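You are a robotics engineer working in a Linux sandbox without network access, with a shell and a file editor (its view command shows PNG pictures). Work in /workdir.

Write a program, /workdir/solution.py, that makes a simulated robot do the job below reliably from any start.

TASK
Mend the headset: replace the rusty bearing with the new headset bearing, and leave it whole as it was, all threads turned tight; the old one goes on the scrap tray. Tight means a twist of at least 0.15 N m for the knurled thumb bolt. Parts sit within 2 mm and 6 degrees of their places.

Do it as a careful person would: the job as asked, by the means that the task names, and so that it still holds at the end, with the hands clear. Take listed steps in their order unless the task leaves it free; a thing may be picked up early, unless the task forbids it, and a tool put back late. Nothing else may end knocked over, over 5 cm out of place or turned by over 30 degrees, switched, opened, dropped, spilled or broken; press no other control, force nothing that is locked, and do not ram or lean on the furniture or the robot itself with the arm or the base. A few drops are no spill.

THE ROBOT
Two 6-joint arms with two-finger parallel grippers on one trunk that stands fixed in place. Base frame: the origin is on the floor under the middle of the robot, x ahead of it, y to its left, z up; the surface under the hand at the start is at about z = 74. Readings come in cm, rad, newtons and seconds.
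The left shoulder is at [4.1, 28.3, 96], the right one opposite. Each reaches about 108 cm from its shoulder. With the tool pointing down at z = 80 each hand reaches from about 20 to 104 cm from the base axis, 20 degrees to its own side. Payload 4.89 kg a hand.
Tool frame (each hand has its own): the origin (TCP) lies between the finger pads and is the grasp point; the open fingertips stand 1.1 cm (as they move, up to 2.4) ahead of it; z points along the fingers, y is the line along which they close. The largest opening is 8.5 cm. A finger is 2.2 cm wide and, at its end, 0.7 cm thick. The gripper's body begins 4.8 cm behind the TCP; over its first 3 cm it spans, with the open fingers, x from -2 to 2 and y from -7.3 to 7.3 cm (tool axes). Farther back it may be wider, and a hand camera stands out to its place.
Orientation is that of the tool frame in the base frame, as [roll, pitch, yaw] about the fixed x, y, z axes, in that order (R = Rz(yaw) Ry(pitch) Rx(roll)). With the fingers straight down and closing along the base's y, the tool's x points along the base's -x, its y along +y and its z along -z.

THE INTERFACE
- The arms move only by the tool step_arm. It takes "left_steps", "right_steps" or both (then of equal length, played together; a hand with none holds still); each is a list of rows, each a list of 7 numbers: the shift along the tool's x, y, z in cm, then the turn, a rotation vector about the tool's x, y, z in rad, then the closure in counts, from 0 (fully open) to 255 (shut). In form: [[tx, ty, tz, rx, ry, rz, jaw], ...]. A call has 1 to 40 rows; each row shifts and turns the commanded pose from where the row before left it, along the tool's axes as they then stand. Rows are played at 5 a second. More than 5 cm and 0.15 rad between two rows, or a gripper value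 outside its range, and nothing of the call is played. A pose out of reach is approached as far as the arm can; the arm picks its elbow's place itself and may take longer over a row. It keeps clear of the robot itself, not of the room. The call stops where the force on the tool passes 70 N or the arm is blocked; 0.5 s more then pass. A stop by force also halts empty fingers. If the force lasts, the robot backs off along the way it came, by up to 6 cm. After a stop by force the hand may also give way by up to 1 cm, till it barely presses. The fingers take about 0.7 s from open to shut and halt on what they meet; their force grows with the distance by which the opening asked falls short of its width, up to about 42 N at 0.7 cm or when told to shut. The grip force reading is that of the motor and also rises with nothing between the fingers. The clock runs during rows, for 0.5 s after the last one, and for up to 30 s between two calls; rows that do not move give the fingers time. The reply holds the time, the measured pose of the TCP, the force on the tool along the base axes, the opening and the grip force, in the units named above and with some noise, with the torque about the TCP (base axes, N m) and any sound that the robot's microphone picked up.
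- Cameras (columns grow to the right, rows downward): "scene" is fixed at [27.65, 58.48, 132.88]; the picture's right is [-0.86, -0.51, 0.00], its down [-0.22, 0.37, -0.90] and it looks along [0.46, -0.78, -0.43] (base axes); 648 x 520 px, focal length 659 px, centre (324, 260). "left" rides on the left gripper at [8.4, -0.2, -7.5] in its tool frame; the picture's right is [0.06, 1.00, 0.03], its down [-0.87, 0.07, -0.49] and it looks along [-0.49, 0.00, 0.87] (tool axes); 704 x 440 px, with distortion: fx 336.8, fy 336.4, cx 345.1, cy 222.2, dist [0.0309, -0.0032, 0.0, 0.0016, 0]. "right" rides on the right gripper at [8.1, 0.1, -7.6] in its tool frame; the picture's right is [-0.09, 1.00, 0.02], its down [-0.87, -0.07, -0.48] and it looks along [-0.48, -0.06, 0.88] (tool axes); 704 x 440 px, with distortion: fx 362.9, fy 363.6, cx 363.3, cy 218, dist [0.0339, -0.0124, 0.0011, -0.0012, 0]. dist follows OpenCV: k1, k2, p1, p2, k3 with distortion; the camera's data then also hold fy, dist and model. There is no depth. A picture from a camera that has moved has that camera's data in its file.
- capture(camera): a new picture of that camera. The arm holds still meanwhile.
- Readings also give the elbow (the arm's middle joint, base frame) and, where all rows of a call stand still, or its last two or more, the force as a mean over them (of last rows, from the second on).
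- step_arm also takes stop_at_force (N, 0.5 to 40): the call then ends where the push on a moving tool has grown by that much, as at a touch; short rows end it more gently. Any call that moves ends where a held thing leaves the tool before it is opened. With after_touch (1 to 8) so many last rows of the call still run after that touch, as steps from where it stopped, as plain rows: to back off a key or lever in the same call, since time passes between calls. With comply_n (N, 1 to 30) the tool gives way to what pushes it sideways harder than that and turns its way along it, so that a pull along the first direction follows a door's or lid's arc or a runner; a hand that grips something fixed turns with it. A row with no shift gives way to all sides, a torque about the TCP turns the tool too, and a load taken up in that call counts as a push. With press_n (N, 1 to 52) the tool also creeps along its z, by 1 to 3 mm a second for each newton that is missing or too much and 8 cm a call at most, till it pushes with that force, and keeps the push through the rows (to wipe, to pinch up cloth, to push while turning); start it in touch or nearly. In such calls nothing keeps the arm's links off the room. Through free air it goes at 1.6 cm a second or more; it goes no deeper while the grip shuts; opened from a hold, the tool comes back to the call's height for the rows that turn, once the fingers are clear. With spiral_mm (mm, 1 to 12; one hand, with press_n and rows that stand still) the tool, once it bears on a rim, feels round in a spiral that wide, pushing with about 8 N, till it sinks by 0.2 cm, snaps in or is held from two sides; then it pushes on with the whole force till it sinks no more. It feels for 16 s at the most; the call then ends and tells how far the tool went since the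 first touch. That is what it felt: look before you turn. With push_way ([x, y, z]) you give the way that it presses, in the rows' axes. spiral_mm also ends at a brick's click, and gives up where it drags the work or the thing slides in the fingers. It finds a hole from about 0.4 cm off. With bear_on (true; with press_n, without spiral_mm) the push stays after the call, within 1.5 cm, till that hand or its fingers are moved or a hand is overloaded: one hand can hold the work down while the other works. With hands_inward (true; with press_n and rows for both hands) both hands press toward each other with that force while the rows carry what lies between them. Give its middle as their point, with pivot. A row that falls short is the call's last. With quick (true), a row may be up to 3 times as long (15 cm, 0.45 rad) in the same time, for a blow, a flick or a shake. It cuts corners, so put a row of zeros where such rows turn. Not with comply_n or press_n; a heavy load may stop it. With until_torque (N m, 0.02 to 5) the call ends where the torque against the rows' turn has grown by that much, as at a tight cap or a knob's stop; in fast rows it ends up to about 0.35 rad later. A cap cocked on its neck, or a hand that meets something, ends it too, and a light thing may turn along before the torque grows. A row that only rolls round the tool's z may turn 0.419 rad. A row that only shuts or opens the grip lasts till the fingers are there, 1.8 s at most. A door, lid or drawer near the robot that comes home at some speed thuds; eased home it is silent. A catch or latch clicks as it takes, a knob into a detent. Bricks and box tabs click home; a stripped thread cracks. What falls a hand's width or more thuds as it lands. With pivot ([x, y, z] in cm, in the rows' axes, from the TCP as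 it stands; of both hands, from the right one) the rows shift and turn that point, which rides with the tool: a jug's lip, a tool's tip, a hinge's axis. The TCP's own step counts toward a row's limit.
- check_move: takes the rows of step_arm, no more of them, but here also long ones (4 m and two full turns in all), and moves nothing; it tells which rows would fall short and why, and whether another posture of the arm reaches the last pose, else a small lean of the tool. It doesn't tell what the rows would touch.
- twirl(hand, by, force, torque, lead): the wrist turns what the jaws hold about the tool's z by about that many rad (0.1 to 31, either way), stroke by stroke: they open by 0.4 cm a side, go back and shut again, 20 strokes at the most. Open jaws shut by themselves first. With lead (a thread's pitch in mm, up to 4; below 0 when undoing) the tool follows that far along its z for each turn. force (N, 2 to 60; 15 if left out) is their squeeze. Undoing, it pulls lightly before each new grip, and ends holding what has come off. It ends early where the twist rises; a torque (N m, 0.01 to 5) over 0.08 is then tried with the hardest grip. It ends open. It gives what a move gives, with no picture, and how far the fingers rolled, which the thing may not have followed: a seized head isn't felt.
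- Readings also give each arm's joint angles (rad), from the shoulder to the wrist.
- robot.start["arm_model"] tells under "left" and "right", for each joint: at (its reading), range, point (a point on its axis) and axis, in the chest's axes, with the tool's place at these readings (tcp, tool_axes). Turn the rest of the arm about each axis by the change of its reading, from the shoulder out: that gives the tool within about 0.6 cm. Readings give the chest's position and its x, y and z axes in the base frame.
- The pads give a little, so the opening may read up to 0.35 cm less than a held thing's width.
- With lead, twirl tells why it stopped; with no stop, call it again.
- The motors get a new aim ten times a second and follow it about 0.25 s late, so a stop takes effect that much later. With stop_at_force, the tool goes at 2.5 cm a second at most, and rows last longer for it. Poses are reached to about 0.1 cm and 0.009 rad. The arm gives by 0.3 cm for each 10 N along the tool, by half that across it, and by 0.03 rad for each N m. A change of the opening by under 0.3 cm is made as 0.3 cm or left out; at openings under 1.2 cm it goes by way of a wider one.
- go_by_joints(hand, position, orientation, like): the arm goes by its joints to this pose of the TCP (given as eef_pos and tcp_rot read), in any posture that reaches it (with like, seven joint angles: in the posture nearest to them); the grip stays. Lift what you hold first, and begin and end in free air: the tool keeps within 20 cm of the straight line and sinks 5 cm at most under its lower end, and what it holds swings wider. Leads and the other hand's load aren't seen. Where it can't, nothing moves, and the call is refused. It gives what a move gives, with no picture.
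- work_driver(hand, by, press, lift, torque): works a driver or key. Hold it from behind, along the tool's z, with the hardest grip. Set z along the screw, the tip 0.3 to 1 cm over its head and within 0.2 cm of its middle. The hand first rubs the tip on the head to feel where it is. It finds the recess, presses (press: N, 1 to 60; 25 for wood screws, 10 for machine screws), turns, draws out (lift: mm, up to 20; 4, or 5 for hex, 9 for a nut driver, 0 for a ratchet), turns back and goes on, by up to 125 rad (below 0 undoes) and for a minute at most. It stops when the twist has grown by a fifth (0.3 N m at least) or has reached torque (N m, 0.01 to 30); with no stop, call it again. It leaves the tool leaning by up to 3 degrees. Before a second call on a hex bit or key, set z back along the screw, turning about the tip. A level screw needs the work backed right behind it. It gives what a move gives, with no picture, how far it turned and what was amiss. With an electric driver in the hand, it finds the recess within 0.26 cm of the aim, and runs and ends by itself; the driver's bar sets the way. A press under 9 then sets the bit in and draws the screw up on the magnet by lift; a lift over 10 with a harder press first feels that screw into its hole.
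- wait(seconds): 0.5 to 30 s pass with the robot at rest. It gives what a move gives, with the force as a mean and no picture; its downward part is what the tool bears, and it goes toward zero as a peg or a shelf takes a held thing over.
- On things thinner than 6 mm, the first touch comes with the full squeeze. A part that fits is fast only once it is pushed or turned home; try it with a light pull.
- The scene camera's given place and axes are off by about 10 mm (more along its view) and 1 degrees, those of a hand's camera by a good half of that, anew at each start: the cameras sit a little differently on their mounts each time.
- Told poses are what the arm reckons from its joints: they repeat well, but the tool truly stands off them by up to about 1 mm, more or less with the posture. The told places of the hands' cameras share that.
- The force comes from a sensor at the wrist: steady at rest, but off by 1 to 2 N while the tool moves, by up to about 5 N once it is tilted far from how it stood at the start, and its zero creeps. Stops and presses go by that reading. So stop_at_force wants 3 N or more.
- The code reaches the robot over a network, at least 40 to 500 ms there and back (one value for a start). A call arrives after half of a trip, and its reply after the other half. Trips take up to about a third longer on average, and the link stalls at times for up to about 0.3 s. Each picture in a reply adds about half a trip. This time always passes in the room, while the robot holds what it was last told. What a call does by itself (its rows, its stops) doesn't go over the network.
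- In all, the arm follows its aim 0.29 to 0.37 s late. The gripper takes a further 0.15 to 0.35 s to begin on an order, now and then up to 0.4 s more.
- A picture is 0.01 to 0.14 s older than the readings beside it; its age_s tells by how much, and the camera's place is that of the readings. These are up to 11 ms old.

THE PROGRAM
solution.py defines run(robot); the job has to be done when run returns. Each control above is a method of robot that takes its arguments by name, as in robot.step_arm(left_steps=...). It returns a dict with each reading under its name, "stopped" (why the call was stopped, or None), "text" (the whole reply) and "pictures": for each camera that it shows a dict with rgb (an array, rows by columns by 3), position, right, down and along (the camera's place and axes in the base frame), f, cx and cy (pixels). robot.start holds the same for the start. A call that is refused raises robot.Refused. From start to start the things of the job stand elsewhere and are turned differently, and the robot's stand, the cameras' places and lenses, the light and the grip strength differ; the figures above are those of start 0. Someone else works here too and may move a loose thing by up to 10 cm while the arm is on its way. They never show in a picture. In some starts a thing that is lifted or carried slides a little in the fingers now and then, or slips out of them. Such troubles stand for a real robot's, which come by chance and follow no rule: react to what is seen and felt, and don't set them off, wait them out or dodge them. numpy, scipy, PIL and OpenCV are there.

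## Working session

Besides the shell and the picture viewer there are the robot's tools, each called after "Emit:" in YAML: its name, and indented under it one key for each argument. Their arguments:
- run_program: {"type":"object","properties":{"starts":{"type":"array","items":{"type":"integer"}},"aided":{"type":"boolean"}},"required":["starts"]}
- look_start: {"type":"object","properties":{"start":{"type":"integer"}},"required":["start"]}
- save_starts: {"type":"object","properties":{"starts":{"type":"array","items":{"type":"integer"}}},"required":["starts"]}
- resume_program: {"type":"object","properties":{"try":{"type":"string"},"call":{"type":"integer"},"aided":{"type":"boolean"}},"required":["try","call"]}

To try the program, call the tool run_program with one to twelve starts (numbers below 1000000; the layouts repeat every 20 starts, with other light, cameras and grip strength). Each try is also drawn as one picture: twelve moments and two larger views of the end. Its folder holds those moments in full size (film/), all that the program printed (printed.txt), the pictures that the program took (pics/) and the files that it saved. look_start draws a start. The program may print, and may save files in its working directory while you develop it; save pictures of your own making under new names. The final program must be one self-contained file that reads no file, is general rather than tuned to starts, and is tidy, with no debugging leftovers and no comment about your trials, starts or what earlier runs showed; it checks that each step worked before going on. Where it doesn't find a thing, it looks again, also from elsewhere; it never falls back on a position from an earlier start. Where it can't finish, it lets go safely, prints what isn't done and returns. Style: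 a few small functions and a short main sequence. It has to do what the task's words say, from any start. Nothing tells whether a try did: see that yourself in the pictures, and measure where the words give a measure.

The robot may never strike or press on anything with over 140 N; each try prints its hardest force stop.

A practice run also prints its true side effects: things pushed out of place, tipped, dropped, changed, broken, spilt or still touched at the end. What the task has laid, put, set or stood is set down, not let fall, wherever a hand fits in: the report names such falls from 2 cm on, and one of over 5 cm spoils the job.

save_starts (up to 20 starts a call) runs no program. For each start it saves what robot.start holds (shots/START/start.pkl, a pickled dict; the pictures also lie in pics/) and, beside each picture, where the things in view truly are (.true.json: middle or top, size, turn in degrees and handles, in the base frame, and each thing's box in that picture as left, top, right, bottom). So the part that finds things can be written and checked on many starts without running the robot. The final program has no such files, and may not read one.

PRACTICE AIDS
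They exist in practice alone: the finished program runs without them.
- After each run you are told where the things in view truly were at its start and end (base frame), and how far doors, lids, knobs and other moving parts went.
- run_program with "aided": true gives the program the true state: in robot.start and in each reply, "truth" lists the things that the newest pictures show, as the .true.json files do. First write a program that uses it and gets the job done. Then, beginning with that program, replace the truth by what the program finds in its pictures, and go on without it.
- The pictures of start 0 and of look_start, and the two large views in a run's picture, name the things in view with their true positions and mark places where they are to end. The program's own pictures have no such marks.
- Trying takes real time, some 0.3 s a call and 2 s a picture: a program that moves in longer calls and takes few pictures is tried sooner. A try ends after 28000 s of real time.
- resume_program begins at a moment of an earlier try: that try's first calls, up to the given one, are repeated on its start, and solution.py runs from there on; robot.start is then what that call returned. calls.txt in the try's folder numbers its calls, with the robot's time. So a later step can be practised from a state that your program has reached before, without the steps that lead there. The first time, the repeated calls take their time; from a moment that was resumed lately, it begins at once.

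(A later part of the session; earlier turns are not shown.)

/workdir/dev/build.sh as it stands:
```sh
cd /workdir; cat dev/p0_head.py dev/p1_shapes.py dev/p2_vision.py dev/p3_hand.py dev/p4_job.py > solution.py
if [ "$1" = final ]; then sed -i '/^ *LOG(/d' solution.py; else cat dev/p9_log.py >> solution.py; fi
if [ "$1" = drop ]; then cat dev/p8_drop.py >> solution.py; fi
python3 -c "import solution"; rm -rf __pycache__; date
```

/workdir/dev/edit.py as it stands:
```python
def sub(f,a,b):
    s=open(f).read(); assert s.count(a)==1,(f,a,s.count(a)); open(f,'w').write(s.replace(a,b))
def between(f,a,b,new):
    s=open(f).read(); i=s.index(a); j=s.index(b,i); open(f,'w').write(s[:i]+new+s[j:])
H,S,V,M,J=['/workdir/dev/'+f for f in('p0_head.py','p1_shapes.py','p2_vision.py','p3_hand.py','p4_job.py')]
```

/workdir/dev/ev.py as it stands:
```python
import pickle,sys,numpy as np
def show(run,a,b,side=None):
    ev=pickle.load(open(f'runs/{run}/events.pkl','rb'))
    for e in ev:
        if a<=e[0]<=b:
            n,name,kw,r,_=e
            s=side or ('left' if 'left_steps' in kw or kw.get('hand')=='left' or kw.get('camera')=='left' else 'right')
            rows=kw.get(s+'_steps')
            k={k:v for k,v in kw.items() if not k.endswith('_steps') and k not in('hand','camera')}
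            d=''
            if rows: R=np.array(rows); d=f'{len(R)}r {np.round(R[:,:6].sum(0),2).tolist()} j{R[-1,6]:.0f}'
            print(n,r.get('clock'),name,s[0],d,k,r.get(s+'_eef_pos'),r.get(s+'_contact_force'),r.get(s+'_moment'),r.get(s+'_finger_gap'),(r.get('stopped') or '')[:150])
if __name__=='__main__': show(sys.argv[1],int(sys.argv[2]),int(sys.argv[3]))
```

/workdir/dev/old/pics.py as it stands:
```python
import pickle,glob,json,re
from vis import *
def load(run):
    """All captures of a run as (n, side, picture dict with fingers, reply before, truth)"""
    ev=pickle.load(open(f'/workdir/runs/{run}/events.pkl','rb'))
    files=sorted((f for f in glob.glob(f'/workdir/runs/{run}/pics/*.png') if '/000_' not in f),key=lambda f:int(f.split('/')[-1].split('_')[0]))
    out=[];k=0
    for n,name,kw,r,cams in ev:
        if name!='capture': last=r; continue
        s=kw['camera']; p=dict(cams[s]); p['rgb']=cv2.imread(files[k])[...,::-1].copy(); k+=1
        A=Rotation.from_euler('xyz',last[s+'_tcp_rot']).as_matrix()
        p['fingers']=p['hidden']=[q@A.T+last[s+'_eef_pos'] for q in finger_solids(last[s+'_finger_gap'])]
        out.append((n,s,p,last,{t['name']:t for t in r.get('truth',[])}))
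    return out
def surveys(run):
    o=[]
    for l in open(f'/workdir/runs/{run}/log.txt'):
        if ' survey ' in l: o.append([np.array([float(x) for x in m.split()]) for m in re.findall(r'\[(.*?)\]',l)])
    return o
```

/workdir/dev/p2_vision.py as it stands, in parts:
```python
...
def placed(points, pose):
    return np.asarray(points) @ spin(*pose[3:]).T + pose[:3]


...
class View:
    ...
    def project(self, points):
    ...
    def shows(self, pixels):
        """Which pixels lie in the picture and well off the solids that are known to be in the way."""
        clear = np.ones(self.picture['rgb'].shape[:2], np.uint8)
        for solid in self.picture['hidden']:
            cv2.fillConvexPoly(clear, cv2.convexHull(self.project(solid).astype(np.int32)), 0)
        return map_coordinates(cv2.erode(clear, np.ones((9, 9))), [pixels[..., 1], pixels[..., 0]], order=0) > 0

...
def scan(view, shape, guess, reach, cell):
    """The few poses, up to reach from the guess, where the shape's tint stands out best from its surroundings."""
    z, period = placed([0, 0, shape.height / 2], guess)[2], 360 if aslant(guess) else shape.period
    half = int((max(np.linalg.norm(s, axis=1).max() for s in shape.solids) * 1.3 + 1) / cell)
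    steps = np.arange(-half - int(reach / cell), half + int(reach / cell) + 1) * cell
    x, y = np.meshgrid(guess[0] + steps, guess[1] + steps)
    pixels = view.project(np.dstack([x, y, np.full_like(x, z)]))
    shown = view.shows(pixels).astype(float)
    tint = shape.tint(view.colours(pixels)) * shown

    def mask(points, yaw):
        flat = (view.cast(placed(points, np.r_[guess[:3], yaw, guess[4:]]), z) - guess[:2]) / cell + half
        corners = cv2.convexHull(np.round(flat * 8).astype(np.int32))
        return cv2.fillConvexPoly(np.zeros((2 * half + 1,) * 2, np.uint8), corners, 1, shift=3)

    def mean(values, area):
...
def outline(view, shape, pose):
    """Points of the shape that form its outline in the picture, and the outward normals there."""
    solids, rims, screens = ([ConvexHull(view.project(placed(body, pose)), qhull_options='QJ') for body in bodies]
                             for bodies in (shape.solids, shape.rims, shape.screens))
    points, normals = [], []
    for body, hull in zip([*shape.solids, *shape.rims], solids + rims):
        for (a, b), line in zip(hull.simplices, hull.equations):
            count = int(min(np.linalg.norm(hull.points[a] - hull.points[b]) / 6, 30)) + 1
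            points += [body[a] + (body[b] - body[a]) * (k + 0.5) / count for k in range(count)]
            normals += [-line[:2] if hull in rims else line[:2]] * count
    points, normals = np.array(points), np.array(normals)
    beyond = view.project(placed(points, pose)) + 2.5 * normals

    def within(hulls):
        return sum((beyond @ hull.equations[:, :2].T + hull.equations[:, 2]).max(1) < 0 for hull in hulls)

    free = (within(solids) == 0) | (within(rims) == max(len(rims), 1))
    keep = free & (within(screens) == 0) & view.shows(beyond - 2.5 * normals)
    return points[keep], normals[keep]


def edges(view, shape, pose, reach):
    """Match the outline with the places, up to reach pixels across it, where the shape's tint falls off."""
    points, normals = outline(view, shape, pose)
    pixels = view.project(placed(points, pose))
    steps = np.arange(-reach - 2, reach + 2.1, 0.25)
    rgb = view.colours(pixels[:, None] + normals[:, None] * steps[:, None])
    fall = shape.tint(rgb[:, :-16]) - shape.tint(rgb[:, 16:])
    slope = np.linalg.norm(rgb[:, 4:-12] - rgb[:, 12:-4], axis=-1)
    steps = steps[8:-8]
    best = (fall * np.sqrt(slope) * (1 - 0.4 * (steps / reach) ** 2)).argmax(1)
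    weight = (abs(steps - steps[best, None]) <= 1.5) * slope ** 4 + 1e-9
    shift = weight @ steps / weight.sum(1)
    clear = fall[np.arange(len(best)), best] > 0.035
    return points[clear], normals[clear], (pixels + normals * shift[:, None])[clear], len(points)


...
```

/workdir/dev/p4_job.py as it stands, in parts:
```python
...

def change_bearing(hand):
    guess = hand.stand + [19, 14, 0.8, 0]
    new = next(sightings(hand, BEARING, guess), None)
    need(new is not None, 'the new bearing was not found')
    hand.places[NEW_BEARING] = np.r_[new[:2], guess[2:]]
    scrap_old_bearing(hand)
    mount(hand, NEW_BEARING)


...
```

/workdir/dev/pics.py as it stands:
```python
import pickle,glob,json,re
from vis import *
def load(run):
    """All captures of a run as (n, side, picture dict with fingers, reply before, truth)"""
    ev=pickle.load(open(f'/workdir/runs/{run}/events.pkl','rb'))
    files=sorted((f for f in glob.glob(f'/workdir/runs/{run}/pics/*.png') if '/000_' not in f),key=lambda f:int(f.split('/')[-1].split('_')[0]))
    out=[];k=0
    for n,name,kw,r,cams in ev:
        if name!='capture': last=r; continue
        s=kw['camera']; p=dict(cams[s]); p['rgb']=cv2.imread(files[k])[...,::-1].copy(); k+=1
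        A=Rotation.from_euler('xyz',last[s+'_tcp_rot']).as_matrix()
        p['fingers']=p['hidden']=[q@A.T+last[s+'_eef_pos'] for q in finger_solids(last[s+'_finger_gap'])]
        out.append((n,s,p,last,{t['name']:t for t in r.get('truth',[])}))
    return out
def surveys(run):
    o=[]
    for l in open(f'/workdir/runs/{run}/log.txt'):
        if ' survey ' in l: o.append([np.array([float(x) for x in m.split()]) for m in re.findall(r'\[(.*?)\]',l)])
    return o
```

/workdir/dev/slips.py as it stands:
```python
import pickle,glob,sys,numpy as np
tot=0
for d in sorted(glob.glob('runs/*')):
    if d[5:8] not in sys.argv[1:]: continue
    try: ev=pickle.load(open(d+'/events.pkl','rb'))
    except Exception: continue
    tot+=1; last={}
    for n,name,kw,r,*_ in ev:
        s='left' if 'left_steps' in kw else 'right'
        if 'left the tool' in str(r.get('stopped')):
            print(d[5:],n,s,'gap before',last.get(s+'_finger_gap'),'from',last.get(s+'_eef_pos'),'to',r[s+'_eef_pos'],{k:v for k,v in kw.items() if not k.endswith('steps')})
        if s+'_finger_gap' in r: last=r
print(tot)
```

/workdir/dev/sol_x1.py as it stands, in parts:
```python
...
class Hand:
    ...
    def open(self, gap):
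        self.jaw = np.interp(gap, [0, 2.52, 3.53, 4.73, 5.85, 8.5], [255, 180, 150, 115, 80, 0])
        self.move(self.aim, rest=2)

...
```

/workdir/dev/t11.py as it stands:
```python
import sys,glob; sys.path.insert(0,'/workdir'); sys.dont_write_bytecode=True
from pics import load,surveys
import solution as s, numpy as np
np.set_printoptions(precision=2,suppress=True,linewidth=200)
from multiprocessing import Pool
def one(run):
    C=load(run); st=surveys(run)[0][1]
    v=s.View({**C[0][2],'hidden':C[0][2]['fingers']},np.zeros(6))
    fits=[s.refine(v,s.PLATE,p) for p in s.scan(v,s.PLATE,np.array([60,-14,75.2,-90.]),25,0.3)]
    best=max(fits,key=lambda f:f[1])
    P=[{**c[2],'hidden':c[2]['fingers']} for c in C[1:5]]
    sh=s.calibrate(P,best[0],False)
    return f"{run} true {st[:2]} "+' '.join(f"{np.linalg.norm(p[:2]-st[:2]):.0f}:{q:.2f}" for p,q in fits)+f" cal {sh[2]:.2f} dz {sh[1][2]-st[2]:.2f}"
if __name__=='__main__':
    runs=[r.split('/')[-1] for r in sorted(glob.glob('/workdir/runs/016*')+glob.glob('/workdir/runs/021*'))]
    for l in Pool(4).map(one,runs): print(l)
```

Emit:
run_program:
  starts: [160,161,162,164,165,172,174,175,176,177,178,179]

```text
start 160: the program ran to its end; ended at 1158 s after 405 calls; force stops 0; side effects: none; picture: runs/022_start160/film.png
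truly, at the start (base frame, cm): headset bearing middle [82.9, 2.2, 76.5], turned 86.0 degrees; head tube middle [63.3, -5.4, 84.6], turned -105.0 degrees; bearing cover middle [62.9, -7.0, 89.5], turned -105.0 degrees; headset spacer middle [62.9, -7.0, 90.6], turned -105.0 degrees; handlebar stem middle [62.4, -9.1, 93.2], turned -105.0 degrees; top cap middle [62.9, -7.0, 95.1], turned -105.0 degrees; knurled thumb bolt middle [62.9, -7.0, 95.3], turned -105.0 degrees; scrap tray middle [95.1, 8.4, 75.4], turned -115.0 degrees
truly, at the end (base frame, cm): headset bearing middle [62.9, -7.0, 80.3], turned 86.0 degrees; head tube middle [63.4, -5.3, 84.6], turned -104.0 degrees; bearing cover middle [63.0, -7.0, 89.5], turned -106.0 degrees; headset spacer middle [62.9, -7.0, 90.6], turned -106.0 degrees; handlebar stem middle [62.4, -9.0, 93.2], turned -105.0 degrees; top cap middle [62.9, -7.0, 95.1], turned -106.0 degrees; knurled thumb bolt middle [62.9, -7.0, 95.3], turned -112.0 degrees; rusty bearing middle [96.0, 7.9, 74.9], turned -105.0 degrees; scrap tray middle [95.1, 8.4, 75.4], turned -115.0 degrees
The headset is mended.

start 161: the program ran to its end; ended at 1242 s after 408 calls; force stops 0; side effects: none; picture: runs/022_start161/film.png
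truly, at the start (base frame, cm): headset bearing middle [74.0, -9.9, 77.0], turned 89.0 degrees; head tube middle [52.5, -21.7, 85.1], turned -77.0 degrees; bearing cover middle [52.8, -23.3, 90.0], turned -77.0 degrees; headset spacer middle [52.8, -23.3, 91.1], turned -77.0 degrees; handlebar stem middle [53.3, -25.4, 93.7], turned -77.0 degrees; top cap middle [52.8, -23.3, 95.6], turned -77.0 degrees; knurled thumb bolt middle [52.8, -23.3, 95.8], turned -77.0 degrees; scrap tray middle [95.2, -7.1, 76.0], turned -178.0 degrees
truly, at the end (base frame, cm): headset bearing middle [52.8, -23.3, 80.8], turned 90.0 degrees; head tube middle [52.5, -21.7, 85.1], turned -76.0 degrees; bearing cover middle [52.9, -23.3, 90.0], turned -76.0 degrees; headset spacer middle [52.8, -23.3, 91.1], turned -75.0 degrees; handlebar stem middle [53.3, -25.4, 93.7], turned -76.0 degrees; rusty bearing middle [95.2, -7.0, 75.4], turned -79.0 degrees; scrap tray middle [95.2, -7.1, 76.0], turned -178.0 degrees; fork stand middle [52.8, -23.3, 85.7], turned -77.0 degrees; headset board middle [50.9, -25.0, 76.8], turned -94.0 degrees
The headset is mended.

start 162: the program ran to its end; ended at 1289 s after 424 calls; force stops 0; side effects: none; picture: runs/022_start162/film.png
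truly, at the start (base frame, cm): headset bearing middle [80.9, 5.5, 76.2], turned 95.0 degrees; head tube middle [64.5, -8.1, 84.3], turned -91.0 degrees; bearing cover middle [64.5, -9.8, 89.2], turned -91.0 degrees; headset spacer middle [64.5, -9.8, 90.3], turned -91.0 degrees; handlebar stem middle [64.5, -12.0, 92.9], turned -91.0 degrees; top cap middle [64.5, -9.8, 94.8], turned -91.0 degrees; knurled thumb bolt middle [64.5, -9.8, 95.0], turned -91.0 degrees; scrap tray middle [96.4, 9.8, 75.1], turned -161.0 degrees; fork stand middle [64.5, -9.8, 84.8], turned -91.0 degrees
truly, at the end (base frame, cm): headset bearing middle [64.5, -9.8, 80.0], turned 94.0 degrees; head tube middle [64.6, -8.1, 84.3], turned -91.0 degrees; bearing cover middle [64.5, -9.8, 89.2], turned -91.0 degrees; headset spacer middle [64.5, -9.8, 90.3], turned -92.0 degrees; handlebar stem middle [64.5, -11.9, 92.9], turned -92.0 degrees; top cap middle [64.6, -9.7, 94.8], turned -89.0 degrees; knurled thumb bolt middle [64.5, -9.8, 95.0], turned -91.0 degrees; rusty bearing middle [96.3, 9.8, 74.6], turned -91.0 degrees; scrap tray middle [96.4, 9.8, 75.1], turned -161.0 degrees
The headset is mended.

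start 164: the program ran to its end; ended at 1130 s after 414 calls; force stops 0; side effects: none; picture: runs/022_start164/film.png
truly, at the start (base frame, cm): headset bearing middle [72.0, 3.9, 76.9], turned 88.0 degrees; head tube middle [51.2, -9.0, 85.0], turned -109.0 degrees; bearing cover middle [50.7, -10.6, 89.9], turned -109.0 degrees; headset spacer middle [50.7, -10.6, 91.0], turned -109.0 degrees; handlebar stem middle [50.0, -12.6, 93.6], turned -109.0 degrees; top cap middle [50.7, -10.6, 95.5], turned -109.0 degrees; knurled thumb bolt middle [50.7, -10.6, 95.7], turned -109.0 degrees; scrap tray middle [85.4, 4.8, 75.9], turned -132.0 degrees; fork stand middle [50.7, -10.6, 85.6], turned -109.0 degrees
truly, at the end (base frame, cm): headset bearing middle [50.7, -10.5, 80.7], turned 88.0 degrees; head tube middle [51.2, -8.9, 85.0], turned -109.0 degrees; bearing cover middle [50.7, -10.5, 89.9], turned -109.0 degrees; headset spacer middle [50.7, -10.5, 91.0], turned -108.0 degrees; handlebar stem middle [50.0, -12.6, 93.6], turned -109.0 degrees; top cap middle [50.7, -10.6, 95.5], turned -110.0 degrees; knurled thumb bolt middle [50.7, -10.5, 95.7], turned -110.0 degrees; rusty bearing middle [85.7, 4.3, 75.3], turned -109.0 degrees; scrap tray middle [85.4, 4.8, 75.9], turned -132.0 degrees; yellow cycling jersey middle [56.0, -66.5, 78.1], its own corners (two of the hem, then the upper outer ends) [[58.3, -72.6, 74.7], [53.7, -67.4, 74.7], [57.4, -55.9, 74.7], [60.0, -64.2, 74.7]], the middle of its top edge [58.2, -65.0, 82.2], 17% lying open
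The headset is mended.

start 165: the program ran to its end; ended at 1366 s after 500 calls; force stops 0; side effects: none; picture: runs/022_start165/film.png
truly, at the start (base frame, cm): headset bearing middle [76.9, 3.6, 76.9], turned 87.0 degrees; head tube middle [56.7, -5.8, 85.0], turned -79.0 degrees; bearing cover middle [57.0, -7.5, 89.9], turned -79.0 degrees; headset spacer middle [57.0, -7.5, 91.0], turned -79.0 degrees; handlebar stem middle [57.4, -9.6, 93.6], turned -79.0 degrees; top cap middle [57.0, -7.5, 95.5], turned -79.0 degrees; knurled thumb bolt middle [57.0, -7.5, 95.7], turned -79.0 degrees; scrap tray middle [88.4, 8.1, 75.9], turned 150.0 degrees; fork stand middle [57.0, -7.5, 85.6], turned -79.0 degrees
truly, at the end (base frame, cm): headset bearing middle [57.0, -7.5, 80.7], turned 86.0 degrees; head tube middle [56.8, -5.8, 85.0], turned -79.0 degrees; bearing cover middle [57.1, -7.5, 89.9], turned -79.0 degrees; handlebar stem middle [57.5, -9.6, 93.6], turned -79.0 degrees; rusty bearing middle [88.3, 8.1, 75.3], turned -79.0 degrees; scrap tray middle [88.4, 8.1, 75.9], turned 150.0 degrees; yellow cycling jersey middle [59.7, -66.5, 78.1], its own corners (two of the hem, then the upper outer ends) [[61.9, -72.6, 74.7], [57.4, -67.4, 74.7], [61.3, -56.0, 74.7], [63.8, -64.3, 74.7]], the middle of its top edge [62.0, -65.1, 82.2], 17% lying open
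The headset is mended.

start 172: the program ran to its end; ended at 1184 s after 417 calls; force stops 0; side effects: none; picture: runs/022_start172/film.png
truly, at the start (base frame, cm): headset bearing middle [74.3, 8.4, 76.4], turned 94.0 degrees; head tube middle [55.6, -4.2, 84.4], turned -93.0 degrees; bearing cover middle [55.5, -5.9, 89.4], turned -93.0 degrees; headset spacer middle [55.5, -5.9, 90.4], turned -93.0 degrees; handlebar stem middle [55.4, -8.0, 93.0], turned -93.0 degrees; top cap middle [55.5, -5.9, 95.0], turned -93.0 degrees; knurled thumb bolt middle [55.5, -5.9, 95.1], turned -93.0 degrees; scrap tray middle [77.7, -1.5, 75.3], turned -88.0 degrees
truly, at the end (base frame, cm): headset bearing middle [55.6, -5.9, 80.1], turned 93.0 degrees; head tube middle [55.7, -4.2, 84.4], turned -94.0 degrees; bearing cover middle [55.6, -5.8, 89.4], turned -94.0 degrees; headset spacer middle [55.6, -5.8, 90.4], turned -87.0 degrees; handlebar stem middle [55.5, -8.0, 93.0], turned -94.0 degrees; top cap middle [55.6, -5.8, 95.0], turned -94.0 degrees; knurled thumb bolt middle [55.6, -5.8, 95.1], turned -88.0 degrees; rusty bearing middle [77.7, -1.5, 74.7], turned 178.0 degrees; scrap tray middle [77.7, -1.5, 75.3], turned -88.0 degrees; yellow cycling jersey middle [65.5, -63.3, 77.5], its own corners (two of the hem, then the upper outer ends) [[68.3, -69.1, 74.1], [63.3, -64.4, 74.1], [65.8, -52.6, 74.1], [69.2, -60.6, 74.1]], the middle of its top edge [67.5, -61.5, 81.7], 17% lying open
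The headset is mended.

start 174: the program ran to its end; ended at 1190 s after 404 calls; force stops 0; side effects: none; picture: runs/022_start174/film.png
truly, at the start (base frame, cm): headset bearing middle [74.4, -12.6, 75.8], turned 85.0 degrees; head tube middle [54.4, -22.6, 83.9], turned -104.0 degrees; bearing cover middle [54.0, -24.2, 88.8], turned -104.0 degrees; headset spacer middle [54.0, -24.2, 89.9], turned -104.0 degrees; handlebar stem middle [53.5, -26.3, 92.5], turned -104.0 degrees; top cap middle [54.0, -24.2, 94.4], turned -104.0 degrees; knurled thumb bolt middle [54.0, -24.2, 94.6], turned -104.0 degrees; scrap tray middle [89.5, -9.0, 74.7], turned 28.0 degrees
truly, at the end (base frame, cm): headset bearing middle [54.0, -24.2, 79.6], turned 84.0 degrees; head tube middle [54.5, -22.6, 83.9], turned -104.0 degrees; bearing cover middle [54.1, -24.2, 88.8], turned -104.0 degrees; headset spacer middle [54.0, -24.2, 89.9], turned -104.0 degrees; handlebar stem middle [53.5, -26.3, 92.5], turned -105.0 degrees; top cap middle [54.1, -24.2, 94.4], turned -106.0 degrees; knurled thumb bolt middle [54.0, -24.2, 94.6], turned 75.0 degrees; rusty bearing middle [89.3, -9.2, 74.2], turned -104.0 degrees; scrap tray middle [89.5, -9.0, 74.7], turned 28.0 degrees; fork stand middle [54.0, -24.2, 84.4], turned -104.0 degrees
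The headset is mended.

start 175: the program ran to its end; ended at 1232 s after 408 calls; force stops 0; side effects: none; picture: runs/022_start175/film.png
truly, at the start (base frame, cm): headset bearing middle [77.3, 13.1, 75.9], turned 94.0 degrees; head tube middle [61.8, 1.9, 84.0], turned -84.0 degrees; bearing cover middle [61.9, 0.2, 88.9], turned -84.0 degrees; headset spacer middle [61.9, 0.2, 90.0], turned -84.0 degrees; handlebar stem middle [62.1, -1.9, 92.6], turned -84.0 degrees; top cap middle [61.9, 0.2, 94.5], turned -84.0 degrees; knurled thumb bolt middle [61.9, 0.2, 94.7], turned -84.0 degrees; scrap tray middle [92.8, 16.3, 74.9], turned 171.0 degrees; fork stand middle [61.9, 0.2, 84.6], turned -84.0 degrees; headset board middle [57.8, -2.7, 75.7], turned -74.0 degrees
truly, at the end (base frame, cm): headset bearing middle [62.0, 0.3, 79.7], turned 95.0 degrees; head tube middle [61.8, 1.9, 84.0], turned -84.0 degrees; scrap tray middle [92.9, 16.3, 74.9], turned 171.0 degrees
The headset is mended.

start 176: the program ran to its end; ended at 1236 s after 417 calls; force stops 0; side effects: none; picture: runs/022_start176/film.png
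truly, at the start (base frame, cm): headset bearing middle [76.6, 7.8, 75.8], turned 92.0 degrees; head tube middle [58.3, -6.2, 83.9], turned -103.0 degrees; bearing cover middle [57.9, -7.8, 88.8], turned -103.0 degrees; headset spacer middle [57.9, -7.8, 89.8], turned -103.0 degrees; handlebar stem middle [57.5, -9.9, 92.4], turned -103.0 degrees; top cap middle [57.9, -7.8, 94.4], turned -103.0 degrees; knurled thumb bolt middle [57.9, -7.8, 94.5], turned -103.0 degrees; scrap tray middle [89.7, 7.3, 74.7], turned 125.0 degrees
truly, at the end (base frame, cm): headset bearing middle [58.0, -7.8, 79.6], turned 91.0 degrees; head tube middle [58.4, -6.1, 83.9], turned -102.0 degrees; bearing cover middle [58.0, -7.8, 88.8], turned -103.0 degrees; headset spacer middle [58.0, -7.8, 89.8], turned -103.0 degrees; handlebar stem middle [57.5, -9.8, 92.4], turned -104.0 degrees; top cap middle [58.0, -7.8, 94.4], turned -104.0 degrees; knurled thumb bolt middle [58.0, -7.8, 94.5], turned 85.0 degrees; rusty bearing middle [89.6, 7.1, 74.2], turned -118.0 degrees; scrap tray middle [89.7, 7.2, 74.7], turned 125.0 degrees; yellow cycling jersey middle [65.0, -63.5, 76.9], its own corners (two of the hem, then the upper outer ends) [[67.7, -69.4, 73.5], [62.8, -64.5, 73.5], [65.8, -52.9, 73.5], [68.9, -60.9, 73.5]], the middle of its top edge [67.1, -61.8, 81.1], 17% lying open
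The headset is mended.

start 177: the program ran to its end; ended at 1151 s after 403 calls; force stops 0; side effects: none; picture: runs/022_start177/film.png
truly, at the start (base frame, cm): headset bearing middle [71.9, 4.2, 77.2], turned 93.0 degrees; head tube middle [53.2, -8.2, 85.3], turned -71.0 degrees; bearing cover middle [53.7, -9.8, 90.3], turned -71.0 degrees; headset spacer middle [53.7, -9.8, 91.3], turned -71.0 degrees; handlebar stem middle [54.4, -11.8, 93.9], turned -71.0 degrees; top cap middle [53.8, -9.8, 95.9], turned -71.0 degrees; knurled thumb bolt middle [53.7, -9.8, 96.0], turned -71.0 degrees; scrap tray middle [84.2, 13.1, 76.2], turned -171.0 degrees; fork stand middle [53.7, -9.8, 85.9], turned -71.0 degrees; headset board middle [51.5, -10.9, 77.0], turned -88.0 degrees
truly, at the end (base frame, cm): headset bearing middle [53.8, -9.8, 81.0], turned 91.0 degrees; head tube middle [53.3, -8.2, 85.3], turned -72.0 degrees; bearing cover middle [53.8, -9.8, 90.3], turned -72.0 degrees; headset spacer middle [53.8, -9.8, 91.3], turned -72.0 degrees; handlebar stem middle [54.4, -11.8, 93.9], turned -72.0 degrees; top cap middle [53.8, -9.8, 95.9], turned -70.0 degrees; knurled thumb bolt middle [53.8, -9.8, 96.0], turned -71.0 degrees; rusty bearing middle [84.0, 12.9, 75.6], turned -70.0 degrees; scrap tray middle [84.2, 13.1, 76.2], turned -171.0 degrees; yellow cycling jersey middle [61.4, -67.2, 78.4], its own corners (two of the hem, then the upper outer ends) [[64.2, -73.1, 75.0], [59.2, -68.3, 75.0], [62.1, -56.6, 75.0], [65.3, -64.6, 75.0]], the middle of its top edge [63.5, -65.5, 82.5], 17% lying open
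The headset is mended.

start 178: the program ran to its end; ended at 1307 s after 486 calls; force stops 0; side effects: none; picture: runs/022_start178/film.png
truly, at the start (base frame, cm): headset bearing middle [79.2, 7.6, 75.4], turned 85.0 degrees; head tube middle [59.0, -4.3, 83.5], turned -88.0 degrees; bearing cover middle [59.0, -6.0, 88.5], turned -88.0 degrees; headset spacer middle [59.0, -6.0, 89.5], turned -88.0 degrees; handlebar stem middle [59.1, -8.1, 92.1], turned -88.0 degrees; top cap middle [59.0, -6.0, 94.1], turned -88.0 degrees; knurled thumb bolt middle [59.0, -6.0, 94.2], turned -88.0 degrees; scrap tray middle [76.8, 24.6, 74.4], turned -95.0 degrees
truly, at the end (base frame, cm): headset bearing middle [59.1, -6.0, 79.2], turned 107.0 degrees; head tube middle [59.0, -4.3, 83.5], turned -88.0 degrees; handlebar stem middle [59.1, -8.1, 92.1], turned -90.0 degrees; scrap tray middle [76.8, 24.6, 74.4], turned -95.0 degrees
The headset is mended.

start 179: the program ran to its end; ended at 1262 s after 458 calls; force stops 0; side effects: none; picture: runs/022_start179/film.png
truly, at the start (base frame, cm): headset bearing middle [69.8, -14.2, 77.1], turned 84.0 degrees; head tube middle [50.6, -20.1, 85.2], turned -87.0 degrees; bearing cover middle [50.7, -21.7, 90.2], turned -87.0 degrees; headset spacer middle [50.7, -21.7, 91.2], turned -87.0 degrees; handlebar stem middle [50.8, -23.9, 93.8], turned -87.0 degrees; top cap middle [50.7, -21.7, 95.8], turned -87.0 degrees; knurled thumb bolt middle [50.7, -21.7, 95.9], turned -87.0 degrees; scrap tray middle [86.7, -8.0, 76.1], turned 117.0 degrees; fork stand middle [50.7, -21.7, 85.8], turned -87.0 degrees
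truly, at the end (base frame, cm): headset bearing middle [50.6, -21.8, 80.9], turned 83.0 degrees; head tube middle [50.6, -20.1, 85.2], turned -88.0 degrees; bearing cover middle [50.7, -21.8, 90.2], turned -88.0 degrees; headset spacer middle [50.6, -21.7, 91.2], turned -82.0 degrees; handlebar stem middle [50.8, -23.9, 93.8], turned -87.0 degrees; top cap middle [50.6, -21.8, 95.8], turned -86.0 degrees; knurled thumb bolt middle [50.6, -21.7, 95.9], turned -87.0 degrees; rusty bearing middle [86.6, -8.2, 75.5], turned -87.0 degrees; scrap tray middle [86.7, -8.0, 76.1], turned 117.0 degrees; fork stand middle [50.6, -21.7, 85.8], turned -87.0 degrees; headset board middle [47.8, -23.5, 76.9], turned -100.0 degrees
The headset is mended.
```

```bash
cd /workdir; cp solution.py dev/sol_022.py; python3 dev/slips.py 022 | cut -c1-160; grep -E "TROUBLE|NEED" runs/022*/log.txt | cut -c10-140; grep -h " top -\?[0-9]" runs/022*/log.txt | grep -v tube | tr '\n' ' '; python3 - <<'E'
import cv2,glob,numpy as np
ims=[cv2.imread(f)[600:,:640] for f in sorted(glob.glob('/workdir/runs/022*/film.png'))]
ims=[cv2.imread(sorted(glob.glob(d+'/film/*'))[-1]) for d in sorted(glob.glob('/workdir/runs/022*'))]
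ims=[i[:,70:570] for i in ims]
cv2.imwrite('/workdir/tmp/a.png',np.vstack([np.hstack(ims[i:i+4]) for i in(0,4,8)]))
E
```

```text
022_start160 239 right gap before 3.46 from [63.01, -7.03, 91.34] to [62.97, -7.02, 92.88] {}
022_start161 245 right gap before 3.44 from [52.98, -23.34, 92.01] to [52.93, -23.34, 93.66] {}
022_start162 260 right gap before 3.54 from [64.62, -9.86, 91.09] to [64.58, -9.85, 92.35] {}
022_start164 243 right gap before 3.41 from [50.77, -10.64, 91.81] to [50.75, -10.59, 93.35] {}
022_start165 109 right gap before 3.6 from [56.94, -7.42, 94.33] to [56.89, -7.44, 100.74] {}
022_start165 227 right gap before 4.8 from [43.52, -26.14, 87.41] to [43.48, -26.13, 96.45] {}
022_start165 276 right gap before 3.52 from [56.98, -7.41, 91.86] to [56.94, -7.42, 93.16] {}
022_start172 237 right gap before 3.4 from [55.64, -5.83, 91.2] to [55.63, -5.84, 92.78] {}
022_start172 277 right gap before 3.6 from [42.43, -1.04, 79.07] to [42.39, -1.03, 93.33] {}
022_start174 239 right gap before 3.36 from [54.19, -24.25, 90.73] to [54.08, -24.29, 92.42] {}
022_start176 250 right gap before 3.63 from [58.05, -7.79, 90.62] to [58.0, -7.92, 92.18] {}
022_start178 239 right gap before 3.41 from [59.21, -5.98, 90.33] to [59.09, -5.98, 91.81] {}
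022_start178 365 right gap before 3.48 from [54.92, -22.45, 78.73] to [54.97, -22.46, 83.67] {}
022_start179 277 right gap before 3.45 from [50.78, -21.71, 92.04] to [50.62, -21.74, 93.75] {}
022_start179 345 right gap before 3.89 from [35.67, -23.7, 80.92] to [35.63, -23.7, 87.01] {}
12
start162/log.txt:212 TROUBLE the head tube was not gripped 
start165/log.txt:110 TROUBLE the spacer slipped out of the hand 
start165/log.txt:228 TROUBLE the head tube slipped out of the hand 
start165/log.txt:292 TROUBLE the bearing cover was not gripped 
start165/log.txt:401 TROUBLE the top cap does not go on 
start172/log.txt:278 TROUBLE the spacer slipped out of the hand 
start176/log.txt:11 NEED the headset is not in the pictures
start178/log.txt:259 TROUBLE the bearing cover was not gripped 
start178/log.txt:366 TROUBLE the top cap slipped out of the hand 
start179/log.txt:130 TROUBLE the bearing cover slipped out of the hand 
start179/log.txt:233 NEED the fingers do not get round the head tube
start179/log.txt:233 TROUBLE the fingers do not get round the head tube 
start179/log.txt:346 TROUBLE the stem slipped out of the hand 
390 top 0.00 393 top -0.02 409 top 0.00 399 top 0.01 485 top -0.03 402 top 0.01 389 top 0.00 393 top 0.03 402 top 0.01 388 top 0.01 471 top 0.00 443 top 0.01 
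```

View /workdir/tmp/a.png

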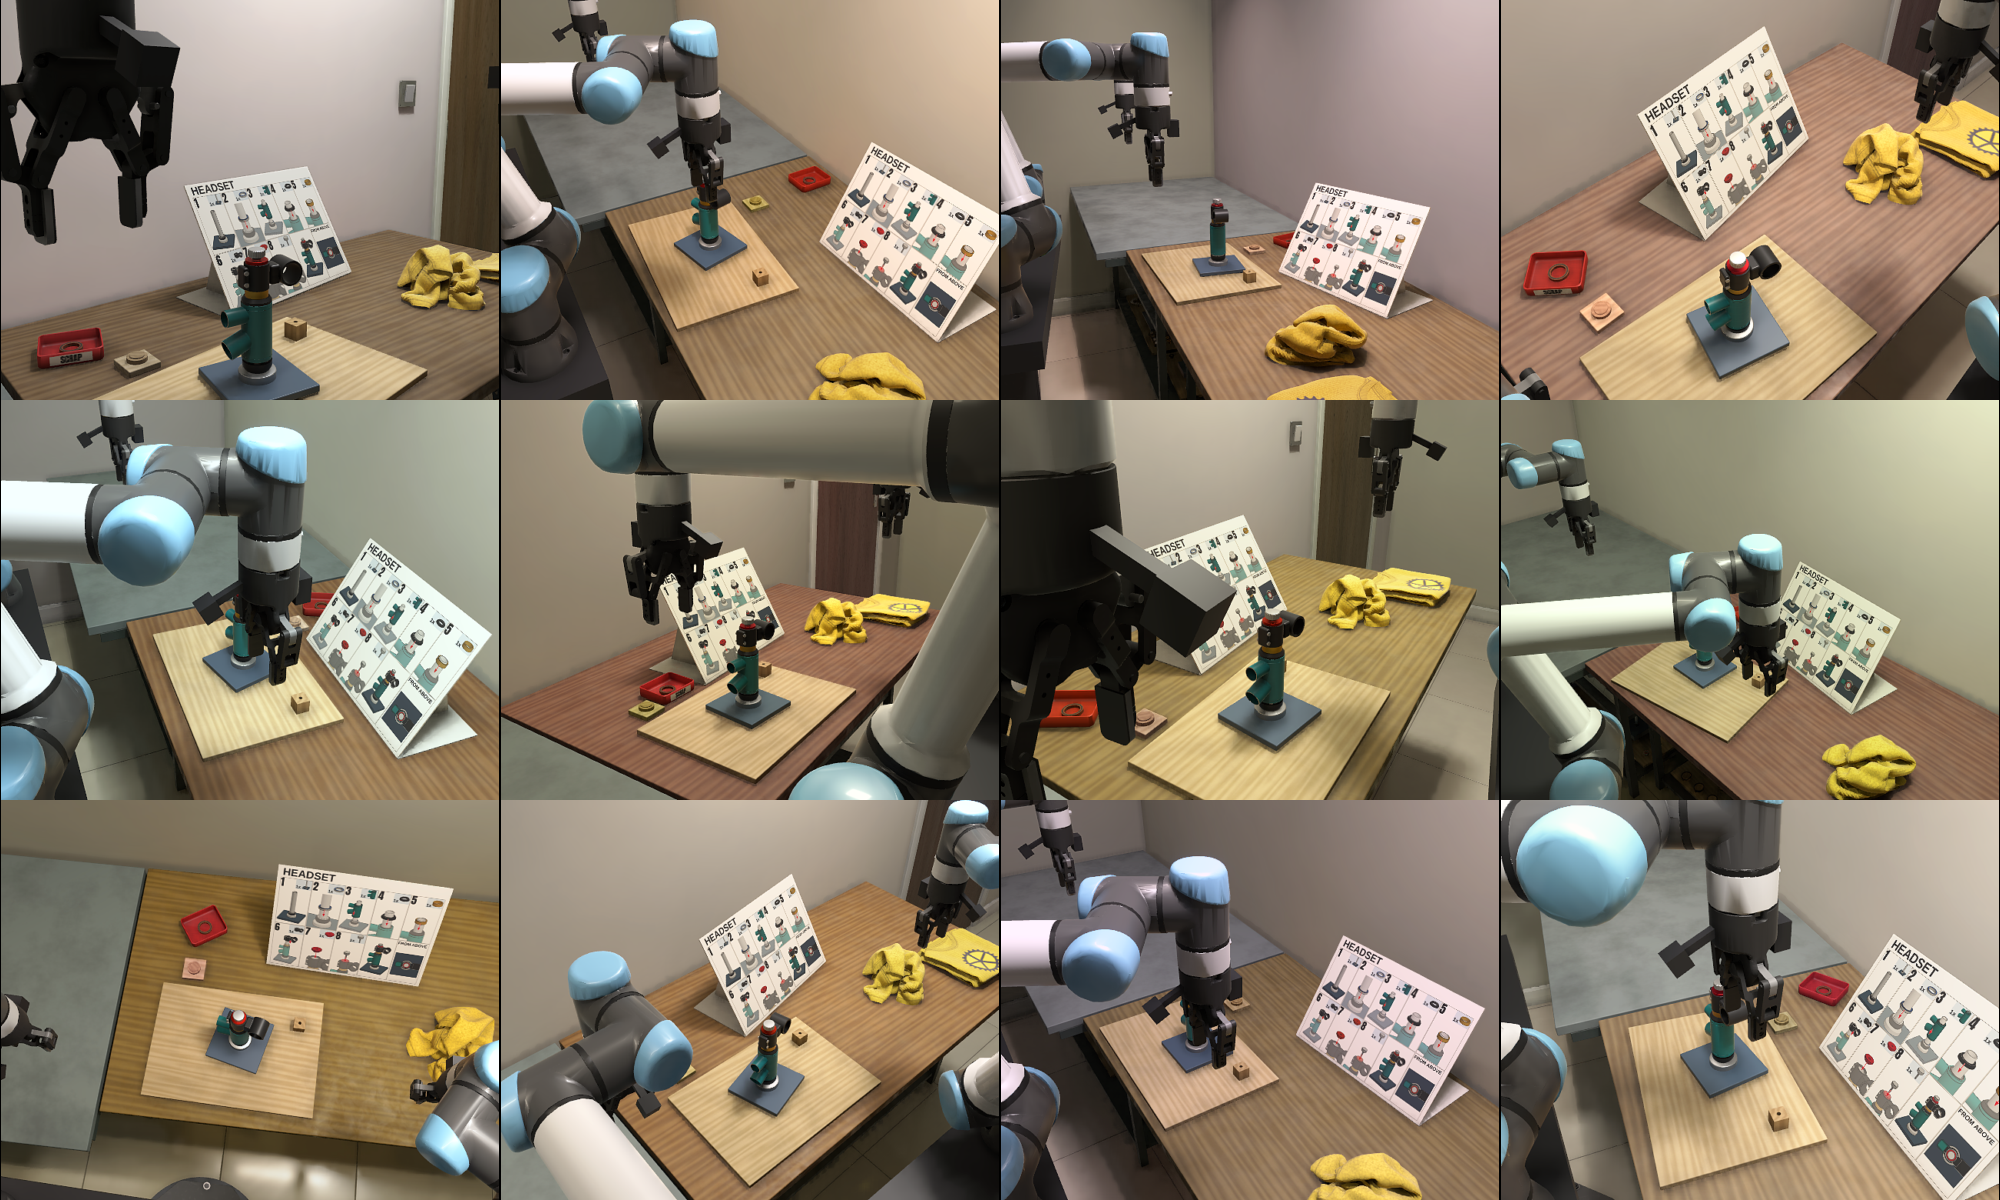

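```bash
cd /workdir; python3 dev/ev.py 022_start176 1 14 | cut -c1-130; head -4 runs/022_start176/log.txt; echo; grep "top cap" runs/022_start165/log.txt | tail -22 | cut -c1-150; echo; grep "head tube" runs/022_start179/log.txt | sed -n 4,12p | cut -c1-150; echo;  grep "head tube" runs/022_start162/log.txt | sed -n 4,12p | cut -c1-150; echo; grep "cover" runs/022_start178/log.txt | sed -n 4,12p | cut -c1-130; sed -i 's/016\*/022*/; s/+glob.glob(.\/workdir\/runs\/021\*.)//' dev/t11.py; cd dev; python3 t11.py
```

```text
1 1.8 step_arm l 5r [12.99, 7.51, 4.42, -0.0, -0.0, 0.0] j0 {} [42.01, 30.07, 112.0] [0.8, 0.2, -0.1] [0.01, 0.13, -0.03] 8.53 
2 3.7 step_arm r 5r [-0.73, 8.6, 5.32, 0.0, -0.0, 0.0] j0 {} [52.02, -13.92, 116.03] [0.2, 0.1, 0.0] [-0.02, 0.02, -0.01] 8.53 
3 None capture r  {} None None None None 
4 6.1 step_arm r 4r [2.08, 2.11, 1.92, 0.0, 0.21, 0.0] j0 {} [49.85, -11.89, 114.21] [-0.8, -0.3, 0.7] [0.04, -0.14, 0.0] 8.53 
5 None capture r  {} None None None None 
6 8.3 step_arm r 5r [-5.06, 4.02, 7.41, -0.0, -0.21, 0.0] j0 {} [53.81, -7.9, 106.11] [0.0, 0.6, 0.4] [-0.1, 0.0, 0.01] 8.53 
7 None capture r  {} None None None None 
8 13.8 step_arm r 21r [-0.02, -0.0, -0.02, 0.0, -0.0, -2.62] j0 {} [53.78, -7.9, 106.11] [-0.1, 0.7, 0.7] [-0.1, -0.03, 0.01] 8.53
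9 None capture r  {} None None None None 
10 17.4 step_arm r 12r [-0.01, -0.03, -0.02, -0.0, 0.0, 1.31] j0 {} [53.78, -7.92, 106.11] [0.5, 0.7, 0.6] [-0.11, 0.07, 0.0] 8.53
11 None capture r  {} None None None None 
12 21.7 step_arm r 12r [20.61, -6.82, -9.87, -0.0, 0.0, 1.31] j0 {} [41.99, -28.0, 116.01] [0.4, 0.4, -0.1] [-0.07, 0.06, -0.01] 8
13 None capture r  {} None None None None 
14 24.8 step_arm r 7r [-11.76, 10.56, 0.85, 0.0, 0.21, -0.0] j0 {} [53.69, -17.42, 114.09] [-0.9, -0.1, 1.3] [0.0, -0.16, 0.03] 8.
11 NEED the headset is not in the pictures
26 balance [0.95 1.   1.05]
26 survey [ 0.2  -0.29  0.43 -0.27  0.69  0.18] [  57.98   -7.84   74.52 -102.41] 0.75
26 board [ 56.12  -6.7   74.52 -89.68] 0.99

72 grip top cap [ 0. -0.] [ 0.    0.02 -0.05]
73 hold top cap [0.02 0.02 2.98] 3.48
80 down top cap 0 [-0.02  0.    0.01] 
377 see 2.50 top cap [ 53.04 -26.53  75.77 -78.37   1.  ] 
382 grip top cap [ 0. -0.] [-0.03  0.02 -0.  ]
383 hold top cap [ 0.03 -0.03  3.  ] 3.48
392 ledge top cap [-0.05 -0.02  0.02] 
393 spiral top cap [ 0.01 -0.05 -0.06] 
399 ledge top cap [ 0.07  0.   -0.11] 
400 spiral top cap [ 0.01 -0.05 -0.1 ] 
401 TROUBLE the top cap does not go on 
407 down top cap 0 [-0.03 -0.03  0.17] 
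416 see 2.50 top cap [ 52.96 -26.39  75.77 -78.37   1.  ] 
421 grip top cap [ 0. -0.] [ 0.05  0.01 -0.  ]
422 hold top cap [-0.01  0.05  3.02] 3.48
431 ledge top cap [ 0.02 -0.01  0.02] 
432 spiral top cap [ 0.03  0.03 -0.34] 
433 down top cap 0 [0.04 0.02 0.01] 

230 see 2.50 head tube [ 34.5  -39.24  75.93 -86.6    0.8 ] [ 34.5  -39.24  75.93 -86.6    0.8 ] 
233 grip head tube [ 0. -0.] [0.01 0.06 0.66]
233 NEED the fingers do not get round the head tube
233 TROUBLE the fingers do not get round the head tube 
240 see 2.50 head tube [  37.73  -36.21   75.93 -258.67    0.32] [ 38.63 -41.48  75.93 -86.62   0.16] 
243 see 24 head tube [ 37.95 -40.46  75.93 -87.58   0.79] [ 37.95 -40.46  75.93 -87.58   0.79] 
247 see 2.50 head tube [ 37.89 -40.42  75.93 -87.17   0.9 ] 
252 grip head tube [-1. -0.] [-0.01 -0.05 -0.02]
253 hold head tube [-0.05  0.01 10.19] 4.81

205 see 2.50 head tube [ 52.58 -27.65  74.99 -91.16   0.93] 
210 grip head tube [-0. -0.] [-0.03  0.04 -0.01]
211 hold head tube [ 0.01 -0.02 10.2 ] 0.00
212 TROUBLE the head tube was not gripped 
219 see 2.50 head tube [  52.17  -25.01   74.99 -182.95    0.19] [  52.16  -24.96   74.99 -186.05    0.22] 
222 see 24 head tube [ 56.38 -23.79  74.99 -90.72   0.85] [ 56.38 -23.79  74.99 -90.72   0.85] 
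226 see 2.50 head tube [ 56.35 -23.76  74.99 -90.9    0.89] 
231 grip head tube [ 0. -0.] [-0.03 -0.   -0.03]
232 hold head tube [-0.   -0.01 10.18] 4.79

248 see 2.50 bearing cover [ 42.3    4.89  74.21 -87.83   0.03] [ 43.95   3.92  73.01 -87.83   0.  ] [ 42.92   5.76  73.91 -87.83 
257 grip bearing cover [-25.  -9.] [-0.04 -0.04  0.01]
258 hold bearing cover [-0.06  0.03  2.33] 0.00
259 TROUBLE the bearing cover was not gripped 
266 see 2.50 bearing cover [ 50.71   4.05  74.21 -87.83   0.95] 
271 grip bearing cover [ 0. -0.] [-0.01  0.01  0.05]
272 hold bearing cover [-0.   -0.01  2.31] 4.68
280 ledge bearing cover [ 0.01 -0.02 -1.  ] 
282 down bearing cover 0 [ 0.01 -0.05 -0.01] 
022_start160 true [62.94 -7.05] 0:0.68 2:0.46 36:0.00 35:0.05 32:0.00 cal 0.73 dz -0.00
022_start161 true [ 52.92 -23.39] 0:0.51 3:0.26 5:0.52 6:0.24 24:0.09 cal 0.25 dz -0.86
022_start162 true [64.6  -9.83] 0:0.66 21:0.10 4:0.39 19:0.13 25:0.00 cal 0.72 dz -0.18
022_start164 true [ 50.73 -10.63] 1:0.70 1:0.27 21:0.08 21:0.11 18:0.11 cal 0.73 dz -0.01
022_start165 true [56.92 -7.42] 0:0.53 3:0.31 40:0.42 34:0.18 38:0.31 cal 0.74 dz -0.04
022_start172 true [55.6 -5.8] 1:0.71 42:0.27 4:0.38 34:0.00 45:0.29 cal 0.73 dz -0.03
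022_start174 true [ 54.05 -24.26] 0:0.56 5:0.56 30:0.72 21:0.17 47:0.48 cal 0.71 dz 3.83
022_start175 true [62.04  0.12] 0:0.52 2:0.33 37:0.00 28:0.09 38:0.00 cal 0.75 dz -0.01
022_start176 true [57.98 -7.84] 4:0.43 1:0.66 35:0.00 23:0.21 35:0.00 cal 0.74 dz -0.06
022_start177 true [53.8  -9.81] 0:0.48 28:0.49 5:0.34 23:0.08 5:0.15 cal 0.78 dz 7.41
022_start178 true [59.07 -5.99] 0:0.71 3:0.45 30:0.11 30:0.23 29:0.15 cal 0.75 dz -0.07
022_start179 true [ 50.66 -21.73] 1:0.82 31:0.66 5:0.39 23:0.11 27:0.20 cal 0.76 dz 0.16
```

```bash
cd /workdir/dev; cat > e11.py <<'E'
from edit import *
sub(V,'''    beyond = view.project(placed(points, pose)) + 2.5 * normals
''','''    pixels = view.project(placed(points, pose))
    beyond = pixels + 2.5 * normals
''')
sub(V,'view.shows(beyond - 2.5 * normals)','view.shows(pixels)')
sub(J,'''def change_bearing(hand):
''','''def change_bearing(hand):
    """Scrap the rusty bearing, once the new one has been seen, and seat the new one in its place."""
''')
E
python3 e11.py; bash build.sh; cd ..; python3 - <<'E'
import pickle,glob,collections
c=collections.Counter()
for f in sorted(glob.glob('runs/022*/events.pkl')):
    ev=pickle.load(open(f,'rb'))
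    for n,name,kw,r,_ in ev:
        for k in r:
            if 'sound' in k and r[k]: c[name,str(r[k])[:40]]+=1
    t=[r for n,name,kw,r,_ in ev if name=='twirl'][-2:]
    print(f[5:17],[(x['stopped'][:70] if x['stopped'] else None,x['fingers rolled']) for x in t])
print(c.most_common(20))
E
```

```text
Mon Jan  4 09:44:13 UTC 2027
022_start160 [('the twist at the wrist rose to the torque asked for', 14.818), ('the twist at the wrist rose to the torque asked for', 0.0)]
022_start161 [('the twist at the wrist rose to the torque asked for', 14.294), ('the twist at the wrist rose to the torque asked for', 0.0)]
022_start162 [('the twist at the wrist rose to the torque asked for', 14.731), ('the twist at the wrist rose to the torque asked for', 0.0)]
022_start164 [('the twist at the wrist rose to the torque asked for', 14.8), ('the twist at the wrist rose to the torque asked for', 0.0)]
022_start165 [('the twist at the wrist rose to the torque asked for', 14.818), ('the twist at the wrist rose to the torque asked for', 0.0)]
022_start172 [('the twist at the wrist rose to the torque asked for', 15.01), ('the twist at the wrist rose to the torque asked for', 0.105)]
022_start174 [('the twist at the wrist rose to the torque asked for', 14.783), ('the twist at the wrist rose to the torque asked for', 0.0)]
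022_start175 [('the twist at the wrist rose to the torque asked for', 14.765), ('the twist at the wrist rose to the torque asked for', 0.0)]
022_start176 [('the twist at the wrist rose to the torque asked for', 14.765), ('the twist at the wrist rose to the torque asked for', 0.017)]
022_start177 [('the twist at the wrist rose to the torque asked for', 14.818), ('the twist at the wrist rose to the torque asked for', 0.0)]
022_start178 [('the twist at the wrist rose to the torque asked for', 14.8), ('the twist at the wrist rose to the torque asked for', 0.0)]
022_start179 [('the twist at the wrist rose to the torque asked for', 14.416), ('the twist at the wrist rose to the torque asked for', 0.105)]
[]
```

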